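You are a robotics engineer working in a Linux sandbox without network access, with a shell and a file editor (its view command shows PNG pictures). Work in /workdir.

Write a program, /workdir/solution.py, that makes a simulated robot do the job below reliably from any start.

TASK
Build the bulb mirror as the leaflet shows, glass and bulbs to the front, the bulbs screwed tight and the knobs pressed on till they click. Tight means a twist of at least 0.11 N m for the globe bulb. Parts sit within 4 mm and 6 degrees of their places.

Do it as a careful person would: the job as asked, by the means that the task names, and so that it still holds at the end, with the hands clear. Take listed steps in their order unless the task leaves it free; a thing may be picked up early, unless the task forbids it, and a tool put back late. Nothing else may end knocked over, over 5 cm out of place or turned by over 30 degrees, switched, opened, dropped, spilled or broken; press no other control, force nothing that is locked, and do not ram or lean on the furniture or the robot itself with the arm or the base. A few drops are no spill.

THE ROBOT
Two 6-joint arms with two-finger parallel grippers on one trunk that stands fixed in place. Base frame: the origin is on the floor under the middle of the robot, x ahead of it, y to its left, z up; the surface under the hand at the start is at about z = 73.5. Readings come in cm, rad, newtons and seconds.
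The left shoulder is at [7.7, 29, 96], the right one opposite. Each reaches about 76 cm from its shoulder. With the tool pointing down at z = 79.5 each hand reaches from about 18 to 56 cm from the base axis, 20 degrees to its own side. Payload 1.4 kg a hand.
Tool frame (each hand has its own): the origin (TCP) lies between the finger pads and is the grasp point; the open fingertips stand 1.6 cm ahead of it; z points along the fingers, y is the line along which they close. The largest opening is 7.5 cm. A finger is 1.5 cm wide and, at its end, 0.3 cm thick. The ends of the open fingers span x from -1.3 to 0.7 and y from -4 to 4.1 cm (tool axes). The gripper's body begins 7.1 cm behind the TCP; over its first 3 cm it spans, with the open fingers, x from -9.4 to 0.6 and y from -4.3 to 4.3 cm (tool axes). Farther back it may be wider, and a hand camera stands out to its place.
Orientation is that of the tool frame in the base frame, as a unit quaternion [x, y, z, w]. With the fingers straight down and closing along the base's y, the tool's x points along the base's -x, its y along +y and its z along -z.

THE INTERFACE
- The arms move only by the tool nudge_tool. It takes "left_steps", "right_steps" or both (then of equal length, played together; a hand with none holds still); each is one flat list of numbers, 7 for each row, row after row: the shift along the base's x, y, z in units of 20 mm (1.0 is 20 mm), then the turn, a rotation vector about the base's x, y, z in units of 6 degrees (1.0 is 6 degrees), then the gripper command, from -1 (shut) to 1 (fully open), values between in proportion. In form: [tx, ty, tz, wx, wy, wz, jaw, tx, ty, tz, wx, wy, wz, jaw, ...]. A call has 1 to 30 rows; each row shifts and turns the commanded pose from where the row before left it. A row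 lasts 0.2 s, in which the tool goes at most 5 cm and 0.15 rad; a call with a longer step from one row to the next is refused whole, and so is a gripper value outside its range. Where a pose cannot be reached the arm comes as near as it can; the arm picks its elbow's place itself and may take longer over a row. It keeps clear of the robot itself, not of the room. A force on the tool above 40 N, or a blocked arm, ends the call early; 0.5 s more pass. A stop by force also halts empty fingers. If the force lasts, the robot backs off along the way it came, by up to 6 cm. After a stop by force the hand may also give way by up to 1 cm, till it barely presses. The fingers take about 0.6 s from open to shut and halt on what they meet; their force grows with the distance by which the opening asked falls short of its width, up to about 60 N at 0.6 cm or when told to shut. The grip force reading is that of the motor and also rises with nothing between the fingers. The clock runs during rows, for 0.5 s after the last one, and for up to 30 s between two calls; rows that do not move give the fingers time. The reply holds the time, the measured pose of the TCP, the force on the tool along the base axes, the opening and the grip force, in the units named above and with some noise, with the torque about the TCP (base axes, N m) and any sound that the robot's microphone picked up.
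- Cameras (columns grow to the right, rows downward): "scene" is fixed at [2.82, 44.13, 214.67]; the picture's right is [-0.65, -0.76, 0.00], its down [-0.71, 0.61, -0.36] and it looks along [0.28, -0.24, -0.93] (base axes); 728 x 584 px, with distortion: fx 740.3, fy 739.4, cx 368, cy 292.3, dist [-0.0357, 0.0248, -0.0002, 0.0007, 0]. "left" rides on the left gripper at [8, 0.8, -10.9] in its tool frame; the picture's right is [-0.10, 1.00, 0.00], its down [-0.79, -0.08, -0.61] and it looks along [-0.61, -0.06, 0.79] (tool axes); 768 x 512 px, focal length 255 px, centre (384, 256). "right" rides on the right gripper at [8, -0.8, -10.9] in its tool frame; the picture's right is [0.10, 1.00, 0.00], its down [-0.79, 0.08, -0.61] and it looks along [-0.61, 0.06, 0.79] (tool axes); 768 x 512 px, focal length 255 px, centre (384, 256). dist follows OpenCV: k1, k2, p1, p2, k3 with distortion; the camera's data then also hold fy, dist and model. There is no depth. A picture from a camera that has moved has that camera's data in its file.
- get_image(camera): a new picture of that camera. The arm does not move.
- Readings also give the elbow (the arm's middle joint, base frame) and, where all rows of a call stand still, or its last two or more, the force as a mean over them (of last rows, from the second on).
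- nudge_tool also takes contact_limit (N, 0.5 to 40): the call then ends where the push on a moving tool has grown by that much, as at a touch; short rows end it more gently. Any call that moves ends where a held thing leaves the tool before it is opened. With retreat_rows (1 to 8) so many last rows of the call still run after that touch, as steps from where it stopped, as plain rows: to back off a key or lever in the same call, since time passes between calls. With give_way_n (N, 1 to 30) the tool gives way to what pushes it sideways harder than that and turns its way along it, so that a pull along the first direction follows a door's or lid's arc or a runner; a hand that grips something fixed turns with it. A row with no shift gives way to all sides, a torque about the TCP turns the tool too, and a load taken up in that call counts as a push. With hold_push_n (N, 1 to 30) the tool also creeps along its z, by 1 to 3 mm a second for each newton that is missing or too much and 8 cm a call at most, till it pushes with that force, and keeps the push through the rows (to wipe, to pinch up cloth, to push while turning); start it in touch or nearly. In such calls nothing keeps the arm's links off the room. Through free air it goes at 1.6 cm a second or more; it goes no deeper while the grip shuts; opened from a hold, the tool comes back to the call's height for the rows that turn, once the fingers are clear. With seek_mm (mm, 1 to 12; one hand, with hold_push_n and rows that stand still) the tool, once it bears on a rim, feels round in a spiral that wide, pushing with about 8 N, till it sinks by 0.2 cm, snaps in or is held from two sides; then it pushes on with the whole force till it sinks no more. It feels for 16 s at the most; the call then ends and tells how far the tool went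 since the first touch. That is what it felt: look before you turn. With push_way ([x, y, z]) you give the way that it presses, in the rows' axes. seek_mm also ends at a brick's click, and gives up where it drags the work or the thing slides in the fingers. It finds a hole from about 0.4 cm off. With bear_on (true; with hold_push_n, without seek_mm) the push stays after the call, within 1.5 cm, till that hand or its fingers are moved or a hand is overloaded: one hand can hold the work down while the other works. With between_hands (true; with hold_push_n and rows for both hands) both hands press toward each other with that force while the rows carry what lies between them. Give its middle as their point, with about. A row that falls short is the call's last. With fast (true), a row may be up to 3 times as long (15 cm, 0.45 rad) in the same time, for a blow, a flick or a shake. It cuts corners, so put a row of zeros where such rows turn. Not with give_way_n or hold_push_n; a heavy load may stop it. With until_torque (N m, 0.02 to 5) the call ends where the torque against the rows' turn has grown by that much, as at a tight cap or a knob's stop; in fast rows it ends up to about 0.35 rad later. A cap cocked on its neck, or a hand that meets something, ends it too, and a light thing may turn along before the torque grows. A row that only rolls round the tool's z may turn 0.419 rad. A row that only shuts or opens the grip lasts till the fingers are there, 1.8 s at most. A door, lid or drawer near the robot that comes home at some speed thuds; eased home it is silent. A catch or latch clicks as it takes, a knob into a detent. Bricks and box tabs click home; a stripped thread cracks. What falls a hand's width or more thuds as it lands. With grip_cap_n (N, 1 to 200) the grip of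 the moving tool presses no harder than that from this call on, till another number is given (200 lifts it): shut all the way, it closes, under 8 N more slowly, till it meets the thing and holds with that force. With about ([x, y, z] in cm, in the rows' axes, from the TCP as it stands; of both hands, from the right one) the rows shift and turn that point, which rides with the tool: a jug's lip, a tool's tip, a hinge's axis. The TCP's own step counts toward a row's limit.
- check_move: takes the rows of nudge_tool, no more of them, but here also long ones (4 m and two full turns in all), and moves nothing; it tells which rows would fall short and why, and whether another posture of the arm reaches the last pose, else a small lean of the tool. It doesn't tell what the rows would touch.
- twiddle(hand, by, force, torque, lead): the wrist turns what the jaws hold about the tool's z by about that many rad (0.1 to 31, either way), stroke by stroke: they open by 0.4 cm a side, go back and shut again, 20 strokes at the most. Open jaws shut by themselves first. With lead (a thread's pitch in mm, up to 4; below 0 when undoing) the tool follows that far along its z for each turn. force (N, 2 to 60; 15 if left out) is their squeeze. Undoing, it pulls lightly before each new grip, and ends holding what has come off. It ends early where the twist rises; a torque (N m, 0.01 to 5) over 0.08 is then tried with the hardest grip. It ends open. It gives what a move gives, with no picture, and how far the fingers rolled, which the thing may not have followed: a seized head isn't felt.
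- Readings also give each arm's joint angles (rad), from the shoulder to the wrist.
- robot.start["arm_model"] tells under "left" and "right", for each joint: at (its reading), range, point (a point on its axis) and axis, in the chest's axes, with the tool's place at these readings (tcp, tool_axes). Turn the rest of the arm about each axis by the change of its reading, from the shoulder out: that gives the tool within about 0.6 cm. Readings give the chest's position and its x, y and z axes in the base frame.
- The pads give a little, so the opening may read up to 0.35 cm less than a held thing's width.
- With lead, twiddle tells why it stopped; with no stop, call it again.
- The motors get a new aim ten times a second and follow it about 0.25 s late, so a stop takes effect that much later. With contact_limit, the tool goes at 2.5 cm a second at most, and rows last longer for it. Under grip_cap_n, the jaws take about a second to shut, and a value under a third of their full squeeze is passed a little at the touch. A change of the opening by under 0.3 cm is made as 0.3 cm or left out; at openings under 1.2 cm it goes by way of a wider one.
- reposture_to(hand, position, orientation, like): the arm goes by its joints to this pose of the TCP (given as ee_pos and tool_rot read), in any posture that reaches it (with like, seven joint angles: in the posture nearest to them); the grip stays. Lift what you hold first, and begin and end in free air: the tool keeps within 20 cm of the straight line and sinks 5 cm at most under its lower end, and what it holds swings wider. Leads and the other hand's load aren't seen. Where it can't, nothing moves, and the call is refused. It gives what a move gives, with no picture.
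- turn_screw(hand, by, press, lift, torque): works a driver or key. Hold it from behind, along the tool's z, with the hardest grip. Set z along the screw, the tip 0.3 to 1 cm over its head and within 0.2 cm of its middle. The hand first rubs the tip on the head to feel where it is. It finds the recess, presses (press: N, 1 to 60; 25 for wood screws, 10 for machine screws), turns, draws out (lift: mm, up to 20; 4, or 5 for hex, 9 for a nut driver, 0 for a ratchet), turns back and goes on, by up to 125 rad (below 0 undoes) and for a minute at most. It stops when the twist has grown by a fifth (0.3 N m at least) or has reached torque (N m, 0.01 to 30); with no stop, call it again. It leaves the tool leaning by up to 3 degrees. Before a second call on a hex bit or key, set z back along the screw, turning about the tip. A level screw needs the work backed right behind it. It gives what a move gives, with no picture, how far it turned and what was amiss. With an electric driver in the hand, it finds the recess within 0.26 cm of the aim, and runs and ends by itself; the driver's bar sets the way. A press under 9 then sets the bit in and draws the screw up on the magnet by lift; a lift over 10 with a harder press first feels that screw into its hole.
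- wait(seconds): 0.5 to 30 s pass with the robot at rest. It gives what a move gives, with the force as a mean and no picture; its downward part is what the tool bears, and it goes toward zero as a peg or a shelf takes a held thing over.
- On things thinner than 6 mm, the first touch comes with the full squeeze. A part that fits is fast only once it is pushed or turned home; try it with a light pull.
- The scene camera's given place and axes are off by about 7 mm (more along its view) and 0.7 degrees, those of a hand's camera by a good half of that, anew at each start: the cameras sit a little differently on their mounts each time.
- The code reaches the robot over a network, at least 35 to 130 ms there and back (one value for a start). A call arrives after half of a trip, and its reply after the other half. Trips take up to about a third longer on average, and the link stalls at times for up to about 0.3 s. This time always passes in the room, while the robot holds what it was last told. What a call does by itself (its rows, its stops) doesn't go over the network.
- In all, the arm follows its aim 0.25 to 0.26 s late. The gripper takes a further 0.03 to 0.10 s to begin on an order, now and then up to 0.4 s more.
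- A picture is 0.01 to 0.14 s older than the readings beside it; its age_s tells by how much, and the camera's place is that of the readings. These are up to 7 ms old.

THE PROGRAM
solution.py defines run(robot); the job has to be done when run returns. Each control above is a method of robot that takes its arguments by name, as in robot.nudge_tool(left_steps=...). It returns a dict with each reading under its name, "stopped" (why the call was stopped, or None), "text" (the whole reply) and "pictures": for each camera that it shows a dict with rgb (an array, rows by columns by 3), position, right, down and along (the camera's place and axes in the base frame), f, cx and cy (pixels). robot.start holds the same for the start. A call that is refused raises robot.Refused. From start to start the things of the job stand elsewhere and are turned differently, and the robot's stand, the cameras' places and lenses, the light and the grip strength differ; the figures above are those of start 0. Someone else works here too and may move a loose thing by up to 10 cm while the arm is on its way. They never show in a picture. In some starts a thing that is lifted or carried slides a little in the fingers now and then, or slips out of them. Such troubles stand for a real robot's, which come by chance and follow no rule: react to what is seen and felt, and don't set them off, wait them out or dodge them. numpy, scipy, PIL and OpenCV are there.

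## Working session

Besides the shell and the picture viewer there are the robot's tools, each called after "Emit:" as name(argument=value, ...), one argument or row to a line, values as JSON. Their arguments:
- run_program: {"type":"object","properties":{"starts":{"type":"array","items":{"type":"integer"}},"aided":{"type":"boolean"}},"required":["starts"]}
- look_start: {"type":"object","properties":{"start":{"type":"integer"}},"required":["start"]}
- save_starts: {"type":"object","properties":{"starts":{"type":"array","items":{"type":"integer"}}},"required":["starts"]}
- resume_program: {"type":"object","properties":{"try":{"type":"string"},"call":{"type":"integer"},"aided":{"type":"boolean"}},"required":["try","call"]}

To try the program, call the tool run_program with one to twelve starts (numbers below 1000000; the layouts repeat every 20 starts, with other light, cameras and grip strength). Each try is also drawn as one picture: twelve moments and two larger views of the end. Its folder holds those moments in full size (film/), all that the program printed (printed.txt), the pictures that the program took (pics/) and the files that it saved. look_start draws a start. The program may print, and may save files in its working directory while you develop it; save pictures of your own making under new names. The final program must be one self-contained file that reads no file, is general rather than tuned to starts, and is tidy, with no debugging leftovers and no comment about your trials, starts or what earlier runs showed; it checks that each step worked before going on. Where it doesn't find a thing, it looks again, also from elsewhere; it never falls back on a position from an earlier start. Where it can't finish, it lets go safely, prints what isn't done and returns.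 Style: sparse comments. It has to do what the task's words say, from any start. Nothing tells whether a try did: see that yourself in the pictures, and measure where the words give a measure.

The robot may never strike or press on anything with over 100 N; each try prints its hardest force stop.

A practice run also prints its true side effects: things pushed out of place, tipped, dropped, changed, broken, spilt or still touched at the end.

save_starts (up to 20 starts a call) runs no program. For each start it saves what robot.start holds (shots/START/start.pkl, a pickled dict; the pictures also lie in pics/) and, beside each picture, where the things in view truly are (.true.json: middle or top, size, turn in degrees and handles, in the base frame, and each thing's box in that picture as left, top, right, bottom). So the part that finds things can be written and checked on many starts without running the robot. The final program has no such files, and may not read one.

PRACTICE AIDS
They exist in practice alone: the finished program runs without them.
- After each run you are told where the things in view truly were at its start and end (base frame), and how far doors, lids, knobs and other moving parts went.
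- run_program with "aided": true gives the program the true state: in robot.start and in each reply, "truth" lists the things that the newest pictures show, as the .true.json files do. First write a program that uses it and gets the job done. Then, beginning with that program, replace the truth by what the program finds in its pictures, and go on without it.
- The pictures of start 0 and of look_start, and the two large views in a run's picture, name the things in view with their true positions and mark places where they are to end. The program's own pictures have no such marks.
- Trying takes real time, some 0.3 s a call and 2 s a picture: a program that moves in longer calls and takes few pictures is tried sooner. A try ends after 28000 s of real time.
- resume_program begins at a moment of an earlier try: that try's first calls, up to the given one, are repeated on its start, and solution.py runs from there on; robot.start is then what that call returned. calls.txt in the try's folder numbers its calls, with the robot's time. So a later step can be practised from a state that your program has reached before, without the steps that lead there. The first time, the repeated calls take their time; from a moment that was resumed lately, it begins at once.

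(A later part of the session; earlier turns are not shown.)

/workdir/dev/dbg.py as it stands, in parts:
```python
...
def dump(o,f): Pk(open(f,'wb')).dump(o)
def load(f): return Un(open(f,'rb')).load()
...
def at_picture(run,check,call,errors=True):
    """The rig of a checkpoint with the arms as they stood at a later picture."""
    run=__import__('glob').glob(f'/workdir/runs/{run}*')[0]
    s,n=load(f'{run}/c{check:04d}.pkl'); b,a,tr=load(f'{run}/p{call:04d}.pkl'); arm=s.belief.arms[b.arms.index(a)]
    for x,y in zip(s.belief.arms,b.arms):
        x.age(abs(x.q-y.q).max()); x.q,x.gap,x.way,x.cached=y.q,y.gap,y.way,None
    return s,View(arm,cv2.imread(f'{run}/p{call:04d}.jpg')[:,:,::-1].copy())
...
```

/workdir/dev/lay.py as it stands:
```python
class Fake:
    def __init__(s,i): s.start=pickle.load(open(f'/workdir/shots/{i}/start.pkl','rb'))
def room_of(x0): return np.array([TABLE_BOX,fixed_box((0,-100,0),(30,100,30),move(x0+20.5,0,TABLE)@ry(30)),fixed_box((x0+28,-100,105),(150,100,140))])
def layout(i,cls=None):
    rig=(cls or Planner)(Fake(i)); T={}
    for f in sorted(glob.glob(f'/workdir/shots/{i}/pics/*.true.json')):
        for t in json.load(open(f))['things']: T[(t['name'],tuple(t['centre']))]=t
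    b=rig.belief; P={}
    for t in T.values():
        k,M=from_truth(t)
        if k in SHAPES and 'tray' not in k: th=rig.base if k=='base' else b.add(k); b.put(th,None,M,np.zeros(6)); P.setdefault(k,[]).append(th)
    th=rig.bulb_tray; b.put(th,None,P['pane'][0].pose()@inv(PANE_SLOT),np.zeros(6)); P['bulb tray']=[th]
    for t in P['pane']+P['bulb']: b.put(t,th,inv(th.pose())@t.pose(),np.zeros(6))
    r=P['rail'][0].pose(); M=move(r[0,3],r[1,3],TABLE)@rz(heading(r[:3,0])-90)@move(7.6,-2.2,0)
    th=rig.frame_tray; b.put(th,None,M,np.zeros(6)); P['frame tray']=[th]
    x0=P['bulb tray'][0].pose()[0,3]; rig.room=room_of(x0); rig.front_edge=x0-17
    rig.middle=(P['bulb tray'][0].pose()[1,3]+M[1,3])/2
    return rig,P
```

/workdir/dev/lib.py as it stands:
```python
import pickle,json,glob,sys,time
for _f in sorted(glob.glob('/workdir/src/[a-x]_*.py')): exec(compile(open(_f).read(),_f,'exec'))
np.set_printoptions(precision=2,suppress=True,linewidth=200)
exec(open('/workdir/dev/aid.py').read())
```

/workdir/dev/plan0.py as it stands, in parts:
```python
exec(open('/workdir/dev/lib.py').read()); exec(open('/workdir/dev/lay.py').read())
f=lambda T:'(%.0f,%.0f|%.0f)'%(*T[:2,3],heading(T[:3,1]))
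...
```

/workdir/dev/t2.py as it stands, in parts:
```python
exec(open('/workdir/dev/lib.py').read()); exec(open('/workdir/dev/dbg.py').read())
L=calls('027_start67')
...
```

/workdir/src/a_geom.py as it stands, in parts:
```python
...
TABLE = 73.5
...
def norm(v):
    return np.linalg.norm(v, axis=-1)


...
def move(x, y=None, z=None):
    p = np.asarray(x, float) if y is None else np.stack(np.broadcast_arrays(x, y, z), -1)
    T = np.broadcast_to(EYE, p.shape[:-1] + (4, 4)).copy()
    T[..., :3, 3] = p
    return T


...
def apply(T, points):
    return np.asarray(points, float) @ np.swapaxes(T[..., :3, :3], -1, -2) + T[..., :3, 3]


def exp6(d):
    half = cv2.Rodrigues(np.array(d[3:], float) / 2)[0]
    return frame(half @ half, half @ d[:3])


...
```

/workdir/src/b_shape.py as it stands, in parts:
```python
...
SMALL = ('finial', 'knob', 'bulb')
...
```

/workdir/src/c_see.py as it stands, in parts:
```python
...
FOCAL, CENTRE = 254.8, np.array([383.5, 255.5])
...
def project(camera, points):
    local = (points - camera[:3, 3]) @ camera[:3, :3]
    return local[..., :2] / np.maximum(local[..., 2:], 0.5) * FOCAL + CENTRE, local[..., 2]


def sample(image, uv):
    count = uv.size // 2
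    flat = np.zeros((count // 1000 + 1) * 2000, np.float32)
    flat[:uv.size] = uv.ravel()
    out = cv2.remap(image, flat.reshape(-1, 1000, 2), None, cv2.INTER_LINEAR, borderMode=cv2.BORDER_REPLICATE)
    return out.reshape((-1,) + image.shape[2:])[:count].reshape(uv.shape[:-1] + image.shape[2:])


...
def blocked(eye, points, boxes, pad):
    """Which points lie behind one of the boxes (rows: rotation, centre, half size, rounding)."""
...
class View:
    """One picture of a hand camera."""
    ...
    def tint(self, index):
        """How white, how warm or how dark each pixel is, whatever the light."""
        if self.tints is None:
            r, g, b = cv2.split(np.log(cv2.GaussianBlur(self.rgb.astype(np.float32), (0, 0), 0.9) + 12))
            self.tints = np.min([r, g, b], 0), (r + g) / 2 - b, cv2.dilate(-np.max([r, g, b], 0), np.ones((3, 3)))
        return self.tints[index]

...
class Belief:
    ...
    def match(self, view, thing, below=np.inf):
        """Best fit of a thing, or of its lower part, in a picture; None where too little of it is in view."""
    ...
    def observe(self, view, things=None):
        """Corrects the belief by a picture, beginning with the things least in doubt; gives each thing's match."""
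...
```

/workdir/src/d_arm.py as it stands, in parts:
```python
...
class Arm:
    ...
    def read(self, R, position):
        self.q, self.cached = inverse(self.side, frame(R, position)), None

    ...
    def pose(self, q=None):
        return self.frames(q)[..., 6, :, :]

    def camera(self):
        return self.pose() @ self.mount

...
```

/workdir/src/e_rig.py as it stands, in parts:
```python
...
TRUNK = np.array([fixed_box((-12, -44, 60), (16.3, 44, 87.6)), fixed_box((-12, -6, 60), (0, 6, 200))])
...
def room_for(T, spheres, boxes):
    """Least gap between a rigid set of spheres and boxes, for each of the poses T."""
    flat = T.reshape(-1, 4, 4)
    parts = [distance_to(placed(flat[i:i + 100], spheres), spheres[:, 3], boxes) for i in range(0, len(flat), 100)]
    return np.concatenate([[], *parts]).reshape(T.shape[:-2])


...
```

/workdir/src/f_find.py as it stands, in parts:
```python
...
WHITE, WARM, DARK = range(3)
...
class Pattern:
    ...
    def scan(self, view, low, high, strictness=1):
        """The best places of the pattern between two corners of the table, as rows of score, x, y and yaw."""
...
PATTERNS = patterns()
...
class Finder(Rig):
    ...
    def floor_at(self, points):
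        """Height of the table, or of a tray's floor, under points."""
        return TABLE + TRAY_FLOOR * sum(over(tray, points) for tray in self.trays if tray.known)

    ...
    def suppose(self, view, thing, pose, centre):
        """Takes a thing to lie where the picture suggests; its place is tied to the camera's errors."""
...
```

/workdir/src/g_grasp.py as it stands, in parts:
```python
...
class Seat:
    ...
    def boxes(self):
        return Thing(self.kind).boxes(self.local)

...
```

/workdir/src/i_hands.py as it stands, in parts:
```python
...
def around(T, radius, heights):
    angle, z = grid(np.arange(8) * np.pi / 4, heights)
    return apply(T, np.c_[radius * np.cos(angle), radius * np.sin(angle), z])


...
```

View /workdir/v/a.png

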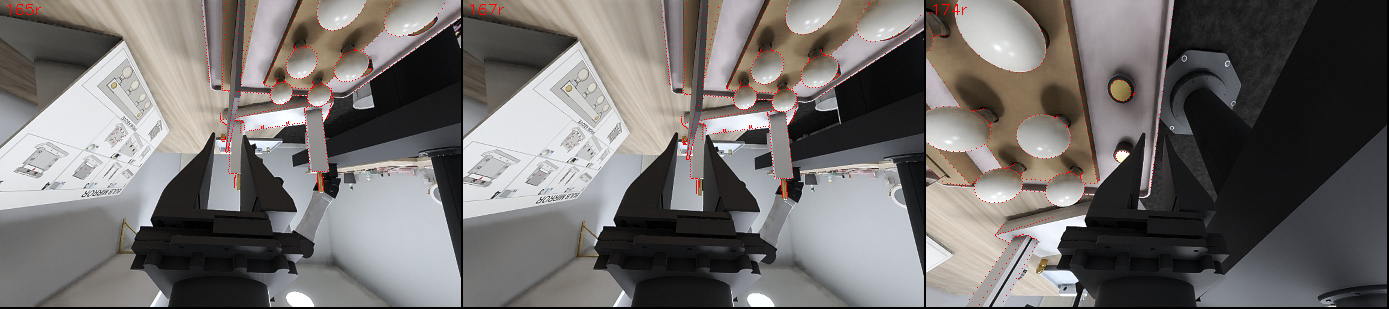

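```bash
cd /workdir; cat > dev/small.py <<'EOF'
exec(open('/workdir/dev/lib.py').read()); exec(open('/workdir/dev/dbg.py').read()); exec(open('/workdir/dev/common.py').read()); exec(open('/workdir/dev/lay.py').read())
rows=[]
for name in sys.argv[2:]:
    run=f'/workdir/runs/{name}'; st=int(name.split('start')[1]); check=min(int(f[-8:-4]) for f in glob.glob(run+'/c[0-9]*.pkl'))
    tr,TP=layout(st%20)
    pics=[n for n in sorted(int(f[-8:-4]) for f in glob.glob(run+'/p[0-9]*.pkl')) if n<=check+30][:36]
    for call in pics:
        try: s,v=at_picture(name,check,call)
        except Exception as e: print(name,'skip',e); break
        s.belief.observe(v)
        true={}
        for kind,ref,tref in (('finial',s.belief.things[[t.kind for t in s.belief.things].index('rail')],TP['rail'][0]),('knob',s.bulb_tray,tr.bulb_tray)):
            true[kind]=np.array([t.pose()[:2,3]+ref.pose()[:2,3]-tref.pose()[:2,3] for t in TP[kind]])
        for t in s.belief.things:
            if t.kind in SMALL[:3] and t.kind!='bulb': t.known=False
        tall=np.vstack([TRUNK]+[t.boxes()[5*t.kind.endswith('tray'):] for t in s.belief.things if t.known]); eye=v.arm.camera()[:3,3]
        low,high=np.maximum(s.area[0],eye[:2]-45),np.minimum(s.area[1],eye[:2]+45)
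        for kind in true:
            t=next(t for t in s.belief.things if t.kind==kind); n=0
            for sc,x,y,_ in PATTERNS[kind][0].scan(v,low,high,0.75 if kind=='finial' else 0.35)[:60]:
                c=np.array([x,y,TABLE+2.3]); pose=move(x,y,s.floor_at(c))
                if room_for(pose,t.shape.probes,tall)<-0.7 or blocked(eye,c[None],tall,np.zeros(len(tall)))[0]: continue
                n+=1
                if n>10: break
                P=s.belief.P.copy(); s.suppose(v,t,pose,c); m=s.belief.match(v,t); T=t.pose()@exp6(m.twist) if m else t.pose(); s.belief.P=P; t.known=False
                uv,d=project(v.arm.camera(),apply(T,Z*(1.6 if kind=='finial' else 1))[None]); r=2.6*FOCAL/d[0]
                crop=cv2.warpAffine(v.rgb,np.array([[r/24,0,uv[0,0]-r],[0,r/24,uv[0,1]-r]]),(48,48),flags=cv2.WARP_INVERSE_MAP|1)
                rows.append(dict(run=name,call=call,kind=kind,sc=sc,fit=m.score if m else 0,good=bool(m and m.good),size=m.size if m else 0,d=d[0],dist=norm(true[kind]-(x,y)).min(),rank=n,crop=crop,T=T,cam=v.arm.camera(),mount=v.arm.mount,gap=v.arm.gap,xy=(x,y)))
    print(name,len(rows),flush=True)
pickle.dump(rows,open(f'/tmp/small{sys.argv[1]}.pkl','wb'))
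EOF
grep -n "^SMALL" src/*.py; (timeout 560 python dev/small.py 0 026_start32 026_start34 026_start38 026_start40 026_start41 026_start47 022_start5 > /tmp/a.txt 2>&1 & timeout 560 python dev/small.py 1 027_start43 027_start46 027_start58 027_start61 027_start67 021_start3 021_start7 > /tmp/b.txt 2>&1; wait); cat /tmp/a.txt /tmp/b.txt | tail -20
```

```text
src/b_shape.py:210:SMALL = ('finial', 'knob', 'bulb')
026_start32 281
026_start34 572
026_start38 774
026_start40 974
026_start41 1247
026_start47 1449
022_start5 1760
027_start43 424
027_start46 634
027_start58 942
027_start61 1187
027_start67 1385
021_start3 1768
021_start7 1922
```

```bash
cd /workdir; cat > dev/t2.py <<'EOF'
exec(open('/workdir/dev/lib.py').read())
R=pickle.load(open('/tmp/small0.pkl','rb'))+pickle.load(open('/tmp/small1.pkl','rb'))
rng=np.random.default_rng(0); strips=[]
for kind in ('finial','knob'):
    K=[r for r in R if r['kind']==kind and r['d']<38]
    pos=[r for r in K if r['dist']<2.0]; neg=[r for r in K if r['dist']>3.5]
    print(kind,len(pos),len(neg))
    for nm,S in (('pos',pos),('neg',neg)):
        a=np.array([(r['sc'],r['fit'],r['sc']+r['fit']) for r in S]); print(nm,np.percentile(a,[5,25,50,75,95,99,100],axis=0).T)
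    neg.sort(key=lambda r:-r['sc']-r['fit']); 
    for S in ([pos[i] for i in rng.choice(len(pos),40,replace=False)],neg[:40]):
        ims=[]
        for r in S:
            im=cv2.resize(r['crop'][:,:,::-1],(68,68)); im=np.vstack([im,np.zeros((12,68,3),np.uint8)]); cv2.putText(im,'%02.0f %02.0f %d'%(r['sc']*100,r['fit']*100,r['d']),(0,78),0,0.36,(255,255,255),1); ims.append(im)
        strips+=[np.hstack(ims[:20]),np.hstack(ims[20:])]
cv2.imwrite('/workdir/v/a.png',np.vstack(strips))
EOF
python dev/t2.py
```

```text
finial 153 334
pos [[0.61 0.72 0.77 0.79 0.82 0.83 0.84]
 [0.48 0.58 0.69 0.76 0.82 0.86 0.87]
 [1.18 1.3  1.43 1.52 1.6  1.63 1.64]]
neg [[0.5  0.53 0.61 0.78 0.81 0.82 0.83]
 [0.24 0.36 0.48 0.56 0.65 0.67 0.76]
 [0.76 0.91 1.13 1.29 1.43 1.48 1.49]]
knob 108 2313
pos [[0.34 0.43 0.52 0.6  0.64 0.64 0.66]
 [0.62 0.86 0.92 0.95 0.97 0.97 0.97]
 [1.06 1.31 1.4  1.53 1.58 1.6  1.6 ]]
neg [[0.21 0.26 0.32 0.39 0.51 0.59 0.74]
 [0.09 0.21 0.3  0.41 0.59 0.72 0.93]
 [0.36 0.5  0.62 0.79 1.01 1.12 1.29]]
```

View /workdir/v/a.png

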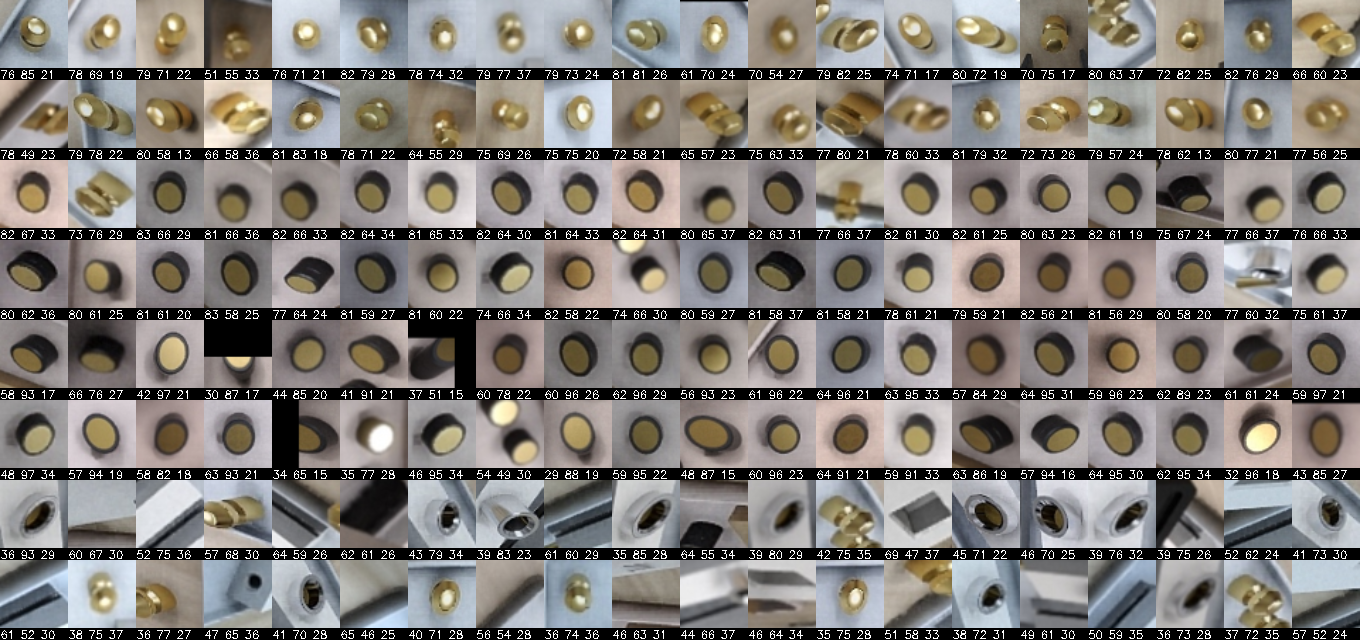

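```bash
cd /workdir; cat > dev/t2.py <<'EOF'
exec(open('/workdir/dev/lib.py').read())
R=pickle.load(open('/tmp/small0.pkl','rb'))+pickle.load(open('/tmp/small1.pkl','rb'))
class A: pass
last=None
for r in sorted(R,key=lambda r:(r['run'],r['call'])):
    if r['d']>40 or r['fit']<0.35: r['f']=None; continue
    if last!=(r['run'],r['call']):
        last=(r['run'],r['call']); a=A(); a.mount,a.gap=r['mount'],r['gap']; v=View(a,cv2.imread(f"/workdir/runs/{r['run']}/p{r['call']:04d}.jpg")[:,:,::-1].copy())
    g=lambda k,rad,h: sample(v.tint(k),project(r['cam'],around(r['T'],rad,h))[0])
    if r['kind']=='finial':
        w=g(WARM,0.7,[0.5,1.5,2.5]); o=g(WARM,2.6,[1.2]); r['f']=(np.percentile(w,30),np.percentile(w,30)-np.median(o),np.median(g(DARK,0.7,[0.5,1.5,2.5]))-np.median(g(DARK,2.6,[1.2])))
    else:
        d=g(DARK,1.1,[0.3,1.0,1.7]); o=g(DARK,2.8,[0.5]); 
        r['f']=(np.percentile(d,70)-np.median(o),np.median(g(WARM,0.5,[1.8]))-np.median(g(WARM,2.8,[0.5])),np.percentile(d,70)-np.median(g(DARK,0.5,[1.8])),np.percentile(g(WARM,1.1,[0.3,1.0,1.7]),30)-np.median(g(WARM,2.8,[0.5])))
pickle.dump(R,open('/tmp/small.pkl','wb'))
for kind in ('finial','knob'):
    K=[r for r in R if r['kind']==kind and r['f']]
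    pos=[r for r in K if r['dist']<2.0]; neg=[r for r in K if r['dist']>3.5 and (kind=='finial' or r['fit']>0.5)]
    print(kind,len(pos),len(neg))
    for nm,S in (('pos',pos),('neg',neg)):
        a=np.array([r['f'] for r in S]); print(nm); print(np.percentile(a,[0,2,5,10,25,50,75,90,95,99,100],axis=0).T)
EOF
python dev/t2.py
```

```text
finial 157 275
pos
[[ 0.11  0.13  0.17  0.21  0.27  0.35  0.46  0.51  0.55  0.59  0.59]
 [-0.01  0.02  0.07  0.14  0.27  0.35  0.39  0.43  0.46  0.51  0.53]
 [-0.51 -0.04  0.03  0.08  0.18  0.25  0.32  0.4   0.42  0.47  0.5 ]]
neg
[[-0.19 -0.12 -0.09 -0.06 -0.    0.07  0.3   0.42  0.48  0.55  0.57]
 [-0.14 -0.11 -0.07 -0.05 -0.02  0.01  0.25  0.39  0.42  0.48  0.5 ]
 [-0.37 -0.22 -0.14 -0.07  0.07  0.23  0.46  1.12  1.26  1.35  1.47]]
knob 121 316
pos
[[ 0.56  0.74  0.82  0.85  1.    1.09  1.22  1.33  1.38  1.42  1.47]
 [-0.04  0.11  0.21  0.31  0.42  0.5   0.52  0.54  0.55  0.57  0.58]
 [-0.77 -0.27  0.42  0.54  0.76  0.88  1.14  1.39  1.42  1.6   1.62]
 [-0.03 -0.03 -0.02 -0.01  0.01  0.04  0.07  0.11  0.12  0.14  0.17]]
neg
[[-0.26 -0.16 -0.07  0.05  0.2   0.34  0.46  0.7   0.77  1.02  1.11]
 [-0.15 -0.1  -0.09 -0.06 -0.01  0.18  0.43  0.53  0.55  0.62  0.7 ]
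 [-1.38 -1.17 -0.98 -0.67 -0.33 -0.09  0.05  0.19  0.35  0.49  0.56]
 [-0.15 -0.1  -0.08 -0.05 -0.02  0.    0.04  0.14  0.19  0.24  0.35]]
```

```bash
cd /workdir; cat > dev/t3.py <<'EOF'
exec(open('/workdir/dev/lib.py').read())
R=pickle.load(open('/tmp/small.pkl','rb')); strips=[]
class A: pass
last=None
for r in sorted(R,key=lambda r:(r['run'],r['call'])):
    if not r['f'] or r['kind']!='finial': continue
    if last!=(r['run'],r['call']):
        last=(r['run'],r['call']); a=A(); a.mount,a.gap=r['mount'],r['gap']; v=View(a,cv2.imread(f"/workdir/runs/{r['run']}/p{r['call']:04d}.jpg")[:,:,::-1].copy())
    g=lambda k,rad,h: sample(v.tint(k),project(r['cam'],around(r['T'],rad,h))[0])
    hs=[0.3,1.0,1.7,2.4]
    r['f']=(np.percentile(g(WARM,0.8,hs),30)-np.median(g(WARM,2.8,[0.5])),np.percentile(g(DARK,1.0,hs),75)-np.median(g(DARK,2.8,[0.5])))
K=[r for r in R if r['kind']=='finial' and r['f']]
for S in ([r for r in K if r['dist']<2],[r for r in K if r['dist']>3.5 and r['f'][0]>0.1]): print(np.percentile([r['f'] for r in S],[0,2,5,10,25,50,75,90,95,99,100],axis=0).T)
for kind,ok in (('finial',lambda r:r['f'][0]>0.12 and r['f'][1]<0.7 and r['fit']>0.45 and r['good']),('knob',lambda r:r['f'][0]>0.65 and r['f'][2]>0.35 and r['fit']>0.6 and r['good'])):
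    K=[r for r in R if r['kind']==kind and r['f']]
    pos=[r for r in K if r['dist']<2.0]; neg=[r for r in K if r['dist']>3.5]
    fn=[r for r in pos if not ok(r)]; fp=[r for r in neg if ok(r)]; print(kind,len(pos),'missed',len(fn),'false',len(fp),[(r['run'],r['call']) for r in fp][:20])
    for S in (fn[:20],fp[:20]):
        ims=[np.zeros((92,68,3),np.uint8)]*20
        for i,r in enumerate(S):
            im=cv2.resize(r['crop'][:,:,::-1],(68,68)); im=np.vstack([im,np.zeros((24,68,3),np.uint8)]); cv2.putText(im,'%02.0f %02.0f %d'%(r['sc']*100,r['fit']*100,r['d']),(0,78),0,0.36,(255,255,255),1); cv2.putText(im,' '.join('%02.0f'%(x*100) for x in r['f'][:3]),(0,90),0,0.33,(255,255,255),1); ims[i]=im
        strips+=[np.hstack(ims)]
cv2.imwrite('/workdir/v/a.png',np.vstack(strips))
EOF
python dev/t3.py
```

```text
[[-0.01  0.02  0.04  0.09  0.23  0.32  0.37  0.4   0.43  0.47  0.5 ]
 [-0.27  0.    0.16  0.21  0.29  0.34  0.42  0.5   0.57  0.71  0.78]]
[[0.1  0.11 0.12 0.14 0.19 0.26 0.33 0.37 0.38 0.42 0.44]
 [0.12 0.23 0.26 0.38 0.62 0.97 1.11 1.19 1.33 1.36 1.38]]
finial 157 missed 26 false 23 [('026_start32', 56), ('026_start34', 60), ('026_start34', 60), ('026_start38', 16), ('026_start38', 20), ('026_start41', 26), ('022_start5', 6), ('027_start43', 6), ('027_start43', 42), ('027_start43', 48), ('027_start46', 25), ('027_start58', 18), ('027_start58', 63), ('027_start58', 65), ('027_start61', 56), ('027_start67', 44), ('021_start3', 40), ('021_start3', 42), ('021_start3', 46), ('021_start3', 52)]
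knob 121 missed 9 false 2 [('022_start5', 54), ('027_start61', 42)]
```

View /workdir/v/a.png

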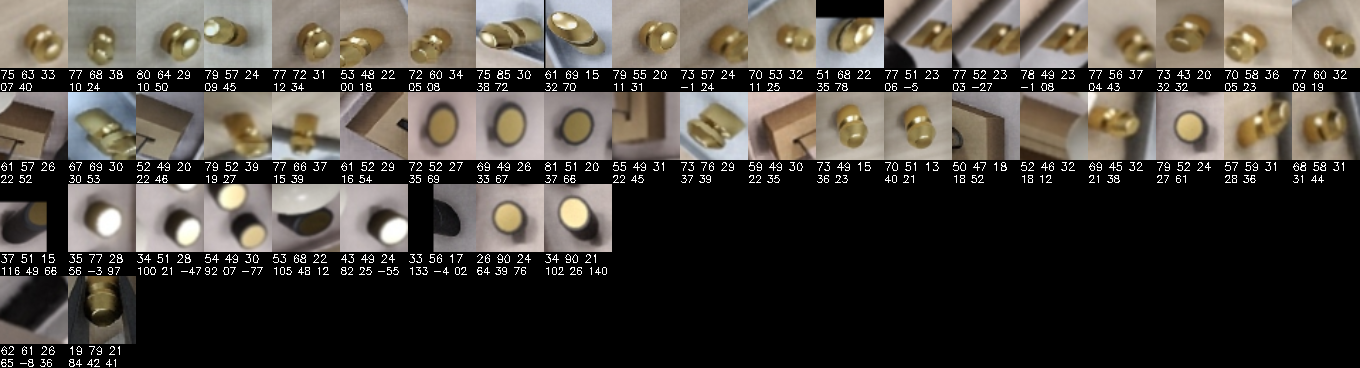

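```bash
cd /workdir; cat src/j_fit.py; sed -n 95,112p src/b_shape.py; sed -n 175,225p src/b_shape.py; grep -n "class .*Failed\|class .*Exception" -A2 src/a_geom.py
```

```text
# ---------------------------------------------------------------- fitting parts

ROCKING = 1.3


class Fitter(Hands):
    """Puts held parts into their seats."""

    def jostle(self, tipped=0.0):
        """Allows for the mirror having shifted a little under the hand, and for its frame rocking by some degrees."""
        parts, lean = [t for t in self.mirror() if t is not self.base], spread(0, (tipped, 0, 0))
        self.belief.loosen(self.base, spread((0.08, 0.08, 0), (0, 0, 0.4)))
        self.belief.loosen(self.base, lean / 4, self.base.local @ move(0, 6, 0))
        self.belief.loosen_together([t for t in parts if t.kind != 'knob'], lean, move(0, POCKET_Y, 2))
        for thing in parts:
            self.belief.loosen(thing, spread((0.02, 0.02, 0.01), 0.1))

    def orient(self, arm, seat, thing):
        """Picks the best of the alike ways for a held part to sit; gives the degrees that a bulb can then be turned."""
        ease = self.rate_seat(arm, seat, grasp=inv(thing.local))
        if ease.max() < 0:
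            ease = self.rate_seat(arm, seat)[:, [norm((seat.how.grasps - inv(thing.local)).reshape(-1, 16)).argmin()]]
        length, end = (v[0] for v in longest_run(ease > 0))
        if length < (4 if thing.kind == 'bulb' else 1):
            raise NoPlan(f'the {thing.kind} cannot be fitted as it is held')
        spare = max(length - 11, 0) // 2
        self.belief.respin(thing, inv(seat.how.twins[end - spare if thing.kind == 'bulb' else ease.argmax()]))
        return 15 * min(length - 1, 10)

    def cap_seen(self, bulb):
        """Whether the newest picture shows the neck and cap of a bulb where they are believed to be."""
        found = self.belief.match(self.view, bulb, -1.7)
        self.note('cap', found and round(found.score, 2), found and round(found.surprise, 1), bulb.local[:3, 2] / DEG)
        return bool(found and found.score > 0.38 and found.surprise < 3)

    def show(self, arm, bulb):
        """Rolls a bulb before the other hand's camera, to see how it leans in the fingers."""
        viewer, rng, count = self.other(arm), self.belief.rng, 700
        poses = tool(rng.uniform((26, -10, 92), (42, 14, 108), (count, 3)), -arm.side * rng.uniform(10, 70, count),
                     rng.uniform(20, 80, count), rng.uniform(-180, 180, count))
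        q = arm.solve(poses[:, None] @ bulb.local @ rz([-55, 0, 55]) @ inv(bulb.local))
        q = q[joint_room(q).min(1) > 10]
        free = self.clearance(arm, q, self.obstacles(arm, other_arm=False), load=(bulb, bulb.local))
        q = q[free.reshape(-1, 3).min(1) > 3.5]
        for rolls in q[np.argsort(abs(q[:, 0] - arm.q).max(1) + rng.normal(0, 0.15, len(q)))[:4]]:
            self.travel(arm, arm.pose(rolls[0]))
            T = bulb.pose()
            if not self.watch(viewer, around(T, 2, (-5, -2.5)), rolls, (11, 17), lambda u: -4 * abs(u @ T[:3, 2] + 0.15)):
                continue
            self.belief.loosen(bulb, spread(0.06, (8, 8, 8)), EYE)
            shown = []
            for roll in rolls:
                if shown:
                    self.go(arm, roll)
                shown.append(self.spot(viewer, bulb) and self.cap_seen(bulb))
            if shown[-1] and sum(shown) > 1:
                return
        raise Failed('the cap of a bulb cannot be seen')

    def line_up(self, arm, seat, thing):
        """Holds a part just clear of its seat and squares it up in the pictures of both hands; gives the onlooker."""
        how, viewer = seat.how, self.other(arm)
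        host = seat.hosts[0].thing if seat.hosts else self.base
        slipped = spread((0.06, 0.01, 0.06), (0.2, 1, 0.2))

        def at(height):
            return self.seat_pose(seat) @ move(0, 0, how.stroke + height)

        self.travel(arm, at(2.0) @ inv(thing.local))
        self.belief.loosen(thing, slipped, EYE)
        self.spot(arm, thing)
        seen = self.mirror_seen()
        sweep = arm.solve(at(np.linspace(-how.stroke, 2, 4)) @ inv(thing.local))
        sweep = [*sweep, arm.solve(at(-how.stroke) @ inv(thing.local) @ move(0, 0, -4))]
        if thing.kind == 'bulb':
            sweep += list(arm.solve(at(0) @ rz(-np.arange(30, 151, 30)) @ inv(thing.local)))
        sweep = [q for q in sweep if joint_room(q) > 0]
        keys = how.keys if thing.kind in ('pane', 'rail') else how.keys.mean(0)[None]
        self.carry_to(arm, thing, at(1.2))
        for key in keys[np.argsort(-norm(apply(at(0), keys) - viewer.shoulder[:3, 3]))]:
            R = at(0)[:3, :3]
            doubt = R.T @ self.belief.doubt(thing, host, apply(at(0), key)) @ R
            weak = R[:, :2] @ np.linalg.eigh(doubt[:2, :2])[1][:, 1]
            slope = 0.5 if thing.kind in ('post', 'pane') else 0.15
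            points = around(at(0) @ move(key), 1.5 if thing.kind == 'bulb' else 2.2, (0.2, 1.6))
            watching = self.watch(viewer, points, sweep, rate=lambda u: -2.5 * abs(u @ R[:, 2] - slope) - 1.5 * abs(u @ weak))
            if watching:
                self.spot(viewer, thing)
                seen = self.mirror_seen() or seen
            self.note('seen', arm, thing, self.seat_pose(seat))
        if not seen:
            raise Lost(self.base)
        if not watching:
            self.make_way(viewer, sweep)
            self.travel(arm, at(2.0) @ inv(thing.local))
        self.carry_to(arm, thing, at(0.7))
        self.look(arm)
        if watching:
            self.spot(viewer, thing)
        for _ in range(4):
            self.carry_to(arm, thing, at(0.3))
            self.note('near', arm, thing, self.seat_pose(seat))
            if self.miss(thing, self.seat_pose(seat))[0] < (0.13 if thing.kind in SMALL else 0.1):
                break
        return viewer if watching else arm

    def swing(self, arm, hub, degrees, feed=0.0, **options):
        """Turns the hand about a hub's z, following the thread; gives the degrees made and whether it got there."""
        arm.anchor()
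        before, a = arm.pose(), np.linspace(0, degrees, int(abs(degrees) / 2) + 2)[1:]
        advance = move(0, 0, a / 360 * PITCH - feed * np.minimum(abs(a) / 15, 1))
        through = self.trace(arm, hub @ rz(a) @ advance @ inv(hub) @ before, **options)
        return abs(difference(arm.pose(), before)[3:] @ hub[:3, 2]) / DEG, through

    def hub(self, seat, bulb):
        return frame(self.seat_pose(seat)[:3, :3], bulb.pose()[:3, 3])

    def set_back(self, seat):
        """How far the play of the posts in the base has let a socket go back."""
        return np.mean([post.thing.local[1, 2] for post in self.seats[:2]]) * (seat.local[2, 3] - 1.5)

    def look_again(self, arm, viewer):
        self.jostle(ROCKING)
        for eye in dict.fromkeys((arm, viewer)):
            self.look(eye)

    def plumb(self, arm, seat):
        """Stands the frame upright by the bulb in the hand."""
        if abs(shift := self.set_back(seat)) > 0.2:
            self.step(arm, move(-self.base.pose()[:3, 1] * shift) @ arm.pose())
            self.note('plumb', round(shift, 2))
            undo = move(0, POCKET_Y, 1.5) @ rx(shift / (seat.local[2, 3] - 1.5) / DEG) @ move(0, -POCKET_Y, -1.5)
            for thing in self.mirror():
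                if thing.kind not in ('base', 'knob'):
                    thing.local = undo @ thing.local

    def start_thread(self, arm, seat, bulb, viewer, span):
        """Feeds a bulb up to the thread and gives it a first stroke; tells whether that went as it should."""
        start = TURNS * PITCH
        felt = self.press(arm, bulb, lambda: self.seat_pose(seat), 2.8, floor=start - 0.5 + min(self.set_back(seat), 0))
        if felt[-1][0] > start + 0.22 or sum(height > start + 0.22 and push > 2.2 for height, push in felt) > 1:
            self.relax(arm)
            return False
        hub = self.hub(seat, bulb)
        angle, _ = self.swing(arm, hub, -span, speed=2.5, until_torque=0.3)
        self.note('first', arm, bulb, self.seat_pose(seat), angle)
        if angle > 40:
            arm.anchor()
            self.line(arm, move(hub[:3, 2] * np.clip(arm.force @ hub[:3, 2] / 12, 0, 0.35)) @ arm.pose())
            self.belief.loosen(bulb, spread((0.08, 0.02, 0.08), (2.5, 2.5, 0)), bulb.local)
            self.look_again(arm, viewer)
            self.note('started', arm, bulb, self.seat_pose(seat))
            aside, height = self.miss(bulb, self.seat_pose(seat))
            if aside < 0.6 and height < start + 0.25:
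                self.plumb(arm, seat)
                return True
        self.swing(arm, hub, angle + 10, speed=2.5)
        return False

    def has_caught(self, arm, seat, bulb, viewer):
        """Whether a bulb that has just been let go stays straight."""
        self.jostle(ROCKING)
        self.belief.loosen(bulb, spread((0, 0, 0.15), (5, 5, 0)), bulb.local @ PIVOT)
        seen = [self.sighted(self.look(eye), bulb) for eye in dict.fromkeys((arm, viewer))]
        sag = norm(apply(inv(self.seat_pose(seat)), bulb.pose()[:3, 3])[:2])
        self.note('released', arm, bulb, self.seat_pose(seat), sag * 10)
        return any(seen) and sag < 0.3

    def screw_in(self, arm, seat, bulb, viewer, span):
        """Turns a bulb in until the twist has stopped strokes running; gives False, holding it, if it never caught."""
        if not self.start_thread(arm, seat, bulb, viewer, span):
            return False
        grasp, turned, stops = frame(inv(bulb.local)[:3, :3], np.zeros(3)), span, 0
        self.fix(seat, bulb, (TURNS - span / 360) * PITCH)
        self.grip(arm, 2 * BULB_RADIUS + 1.0)
        if not self.has_caught(arm, seat, bulb, viewer):
            self.step(arm, frame(arm.pose()[:3, :3], bulb.pose()[:3, 3]))
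            self.clasp(arm, bulb, 2 * BULB_RADIUS)
            self.swing(arm, self.hub(seat, bulb), span + 10, speed=2.5)
            seat.thing = None
            return False
        for stroke in range(26):
            hub = self.hub(seat, bulb)
            now = heading((inv(hub) @ arm.pose() @ inv(grasp))[:3, 0])
            arm.anchor()
            self.trace(arm, hub @ rz(np.linspace(now, 0, int(abs(now) / 2) + 3)[1:]) @ grasp, 3.6)
            if stroke < 2 or norm(arm.force) > 4:
                self.sighted(self.look(arm), bulb, [(bulb, spread(0.15, 0.2))])
            hub = self.hub(seat, bulb)
            if norm(difference(hub @ grasp, arm.pose())[:3]) > 0.17:
                self.step(arm, hub @ grasp)
            squeeze = GRIP['bulb'] + (12 if turned > 270 * TURNS else 0)
            if abs(self.grip(arm, 0, grip_cap_n=squeeze) - 2 * BULB_RADIUS) > 0.6:
                self.let_go(arm, 2 * BULB_RADIUS)
                raise Lost(bulb)
            feed = 0.2 * (stroke == 0 or turned > 420 * TURNS)
            angle, through = self.swing(arm, hub, -span, feed, speed=1.5 if stops else 3.2, until_torque=0.2 + 0.04 * stops)
            self.note('stroke', stroke, round(angle), round(turned + angle), through, arm.force @ hub[:3, :3], arm.gap)
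            advance = min(angle, max(360 * TURNS - turned, 0)) / 360 * PITCH
            bulb.local, turned = bulb.local @ move(0, 0, -advance), turned + angle
            stops = 0 if through else stops + 1 if angle < 45 else 1
            if stops >= (2 if turned > 320 * TURNS else 4):
                self.look_again(arm, viewer)
                self.plumb(arm, seat)
                return True
            self.grip(arm, 2 * BULB_RADIUS + 1.0)
        self.flaws.append('a bulb does not get tight')
        return True

    def fix(self, seat, thing, height=0.0):
        home = inv(self.base.pose()) @ self.seat_pose(seat) @ move(0, 0, height)
        self.belief.put(thing, self.base, home, spread((0.04, 0.04, 0.15), (0.6, 0.6, 0.5)), home)
        seat.thing = thing

    def insert(self, arm, seat, thing, viewer, span):
        """Slides or screws a lined-up part home; tells whether it got there."""
        if thing.kind == 'bulb':
            return self.screw_in(arm, seat, thing, viewer, span)
        self.press(arm, thing, lambda: self.seat_pose(seat), 4, 31 if thing.kind == 'knob' else 7)
        self.relax(arm)
        if thing.kind == 'knob':
            home = self.heard('snap', 'click')
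        else:
            self.belief.loosen(thing, spread((0.15, 0.02, 0.15), (0.6, 2, 0.6)), EYE)
            self.jostle()
            self.spot(viewer, thing)
            home = self.miss(thing, self.seat_pose(seat))[1] < 0.4
        self.note('pressed', arm, thing, self.seat_pose(seat))
        if home:
            self.fix(seat, thing)
        return home

    def withdraw(self, arm, seat, thing):
        goal = self.seat_pose(seat)
        arm.anchor()
        self.line(arm, move(goal[:3, 2] * (seat.how.stroke + 2 - self.miss(thing, goal)[1])) @ arm.pose(), 0.8)
        self.belief.loosen(thing, spread((0.1, 0.02, 0.1), (1, 3, 1)), EYE)
        self.jostle(ROCKING * (thing.kind == 'bulb'))
        self.spot(arm, thing)

    def fit(self, arm, seat, thing):
        """Puts a held part into its seat, lets go and sees that it stays."""
        for _ in range(4):
            if thing.kind == 'bulb':
                self.show(arm, thing)
            span = self.orient(arm, seat, thing)
            viewer = self.line_up(arm, seat, thing)
            self.note('lined up')
            if self.insert(arm, seat, thing, viewer, span):
                break
            self.withdraw(arm, seat, thing)
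        else:
            raise Failed(f'the {thing.kind} does not go in')
        self.let_go(arm, arm.gap + 0.1 + 0.2 * (thing.kind == 'bulb'))
        seat.done = True
        self.jostle(ROCKING * (thing.kind == 'bulb'))
        if not any(self.in_seat(self.look(eye), seat) for eye in (arm, viewer)):
            raise Lost(thing)
        self.note('left', arm, thing, self.base.pose() @ seat.local, 10 * self.set_back(seat) if thing.kind == 'bulb' else 0)

    def in_seat(self, view, seat):
        thing = seat.thing
        seen = self.sighted(view, thing, [(thing, spread((0.1, 0.1, 0.5), 1), thing.local)])
        return seen and max(self.miss(thing, self.seat_pose(seat))) < 0.45
BASE_TOP, POCKET_X, POCKET_Y, POCKET_DEPTH = 2.97, 10.5, 2.2, 2.2
SHAFT_X, SHAFT_Y, SHAFT_TOP = 3.95, -3.0, 4.1
POST_TOP, STUD_TOP, GROOVE_Y = 18.2, 23.1, 0.4
PANE_WIDTH, PANE_HEIGHT = 18.4, 15.9
MOUTH, BULB_TIP, BULB_RADIUS = -2.8, 4.4, 2.0
SOCKETS = {'post': [move(0, MOUTH, z) @ rx(90) for z in (6.8, 14.4)],
           'rail': [move(x, MOUTH, 0) @ rx(90) for x in (-4, 4)]}
TRAY_FLOOR = 0.4
NESTS = [move(x, y, 4.98) for y in (-5.5, 2.0) for x in (7.4, 0, -7.4)]
PIVOT = move(0, 0, -3.8)
PANE_SLOT = move(0, 11.5, 0.7)


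def add_sockets(s, kind):
    for T in SOCKETS[kind]:
        s.ring(T, 1.13, (0, 1), (1, 0), 0.7)
        s.ring(T @ move(0, 0, -0.2), 0.68, weight=0.5, count=14)
        s.solid(T[:3, 3] - (1.1, 0, 1.1), T[:3, 3] + (1.1, 1.5, 1.1), 0.6)


def tray_shape(with_bulbs):
    s = Shape()
    s.outline(move(0, 0, 1.55), 12.95, 15.95, 0.4, 2.5)
    s.solid((-13, -16, -1), (13, 16, TRAY_FLOOR))
    for sign in (-1, 1):
        s.solid((sign * 12.7 - 0.3, -16, 0), (sign * 12.7 + 0.3, 16, 1.6))
        s.solid((-13, sign * 15.7 - 0.3, 0), (13, sign * 15.7 + 0.3, 1.6))
    if with_bulbs:
        s.box((-9.9, -8.0, 0), (9.9, 4.5, 1.85), 0.5)
        s.box((-11.2, 9.8, 0), (11.2, 13.2, 2.6), 0.5)
    return s.finish()


def finger_shape(side, gap):
    """Outline of a hand's own fingers as its camera sees them."""
    s = Shape()
    strokes = [(-1, [(0.71, -0.2, 0.91), (0.67, -0.63, -1.35), (0.71, -2.34, -5.49)]),
               (1, [(0.66, 0.25, 1.03), (0.7, 0.67, -1.42), (0.62, 2.28, -5.05), (0.51, 2.37, -7.25)])]
    if gap > 7:
        strokes += [(-1, [(-0.62, 0.23, 0.59), (-5.85, -0.23, -4.69)]),
                    (1, [(-0.85, -0.06, 1.07), (-4.9, 0.22, -3.23)]),
                    (1, [(1.01, -1.44, -6.65), (0.99, -3.37, -6.64)]),
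                    (0, [(0.27, -1.87, -7.25), (0.26, 0.2, -7.25)])]
    for finger, points in strokes:
        points = (np.array(points) + Y * finger * gap / 2) * (1, side, 1)
            s.line(a, b, X - Z)
    return s.finish()


SHAPES = {'base': base_shape(), 'post': post_shape(), 'rail': rail_shape(), 'pane': pane_shape(),
          'bulb': bulb_shape(), 'knob': knob_shape(), 'finial': finial_shape(),
          'frame tray': tray_shape(False), 'bulb tray': tray_shape(True)}
SMALL = ('finial', 'knob', 'bulb')


def arm_spheres(gap):
    """Link, centre, radius and extra berth of spheres that cover an arm."""
    rows = [(1, 0, 0, z, 4.3, 1.2) for z in (0, 7, 14, 20, 26.4)]
    rows += [(2, x, 0, 6, 3.5, 1.2) for x in (2, 8, 14, 19)] + [(2, 24.5, 0, 5, 3.6, 1.2)]
    rows += [(3, 3, 0, 2, 3.6, 1), (3, 7.4, 0, 5.5, 3.9, 1), (4, 0, 0, 0, 3.6, 1), (4, 3.5, 0, 0, 3.2, 1)]
    rows += [(6, -4.4, 0, -11, 3.3, 0.6), (6, 8.9, 0, -12.4, 2.3, 0.6)]
    rows += [(6, x, 0, -13, 1.2, 0.6) for x in (0.5, 3, 5.5)]
    rows += [(6, x, y, -8.4, 1.8, 0.5) for x in (-0.9, -4.4, -7.8) for y in (-2.8, 0, 2.8)]
    fingers = [(1.4, 0.2, (-1.1, -0.3, 0.5)), (0.5, 0.24, (-1.8, -0.7, 0.45)), (-0.5, 0.3, (-2.6, -1.1, 0.4)),
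               (-1.6, 0.4, (-3.3, -1.5, 0.3)), (-3, 0.7, (-3.9, 0)), (-4.6, 1.05, (-6, -3.2, -0.3)),
               (-6.2, 1.2, (-8.4, -4.4, -0.5))]
    rows += [(6, x, sign * (gap / 2 + r), z, r, 0) for z, r, xs in fingers for x in xs for sign in (-1, 1)]
    return np.array(rows)
15:class Failed(Exception):
16-    """A step could not be done."""
17-
--
19:class Blocked(Failed):
20-    """An arm cannot get somewhere."""
21-
--
23:class NoPlan(Failed):
24-    """No grasp or place serves."""
25-
--
27:class Bumped(Failed):
28-    """An arm has met something unforeseen."""
29-
--
31:class Missing(Failed):
32-    """A part cannot be found anywhere."""
33-
--
35:class Hopeless(Exception):
36-    """It isn't safe or possible to go on."""
37-
```

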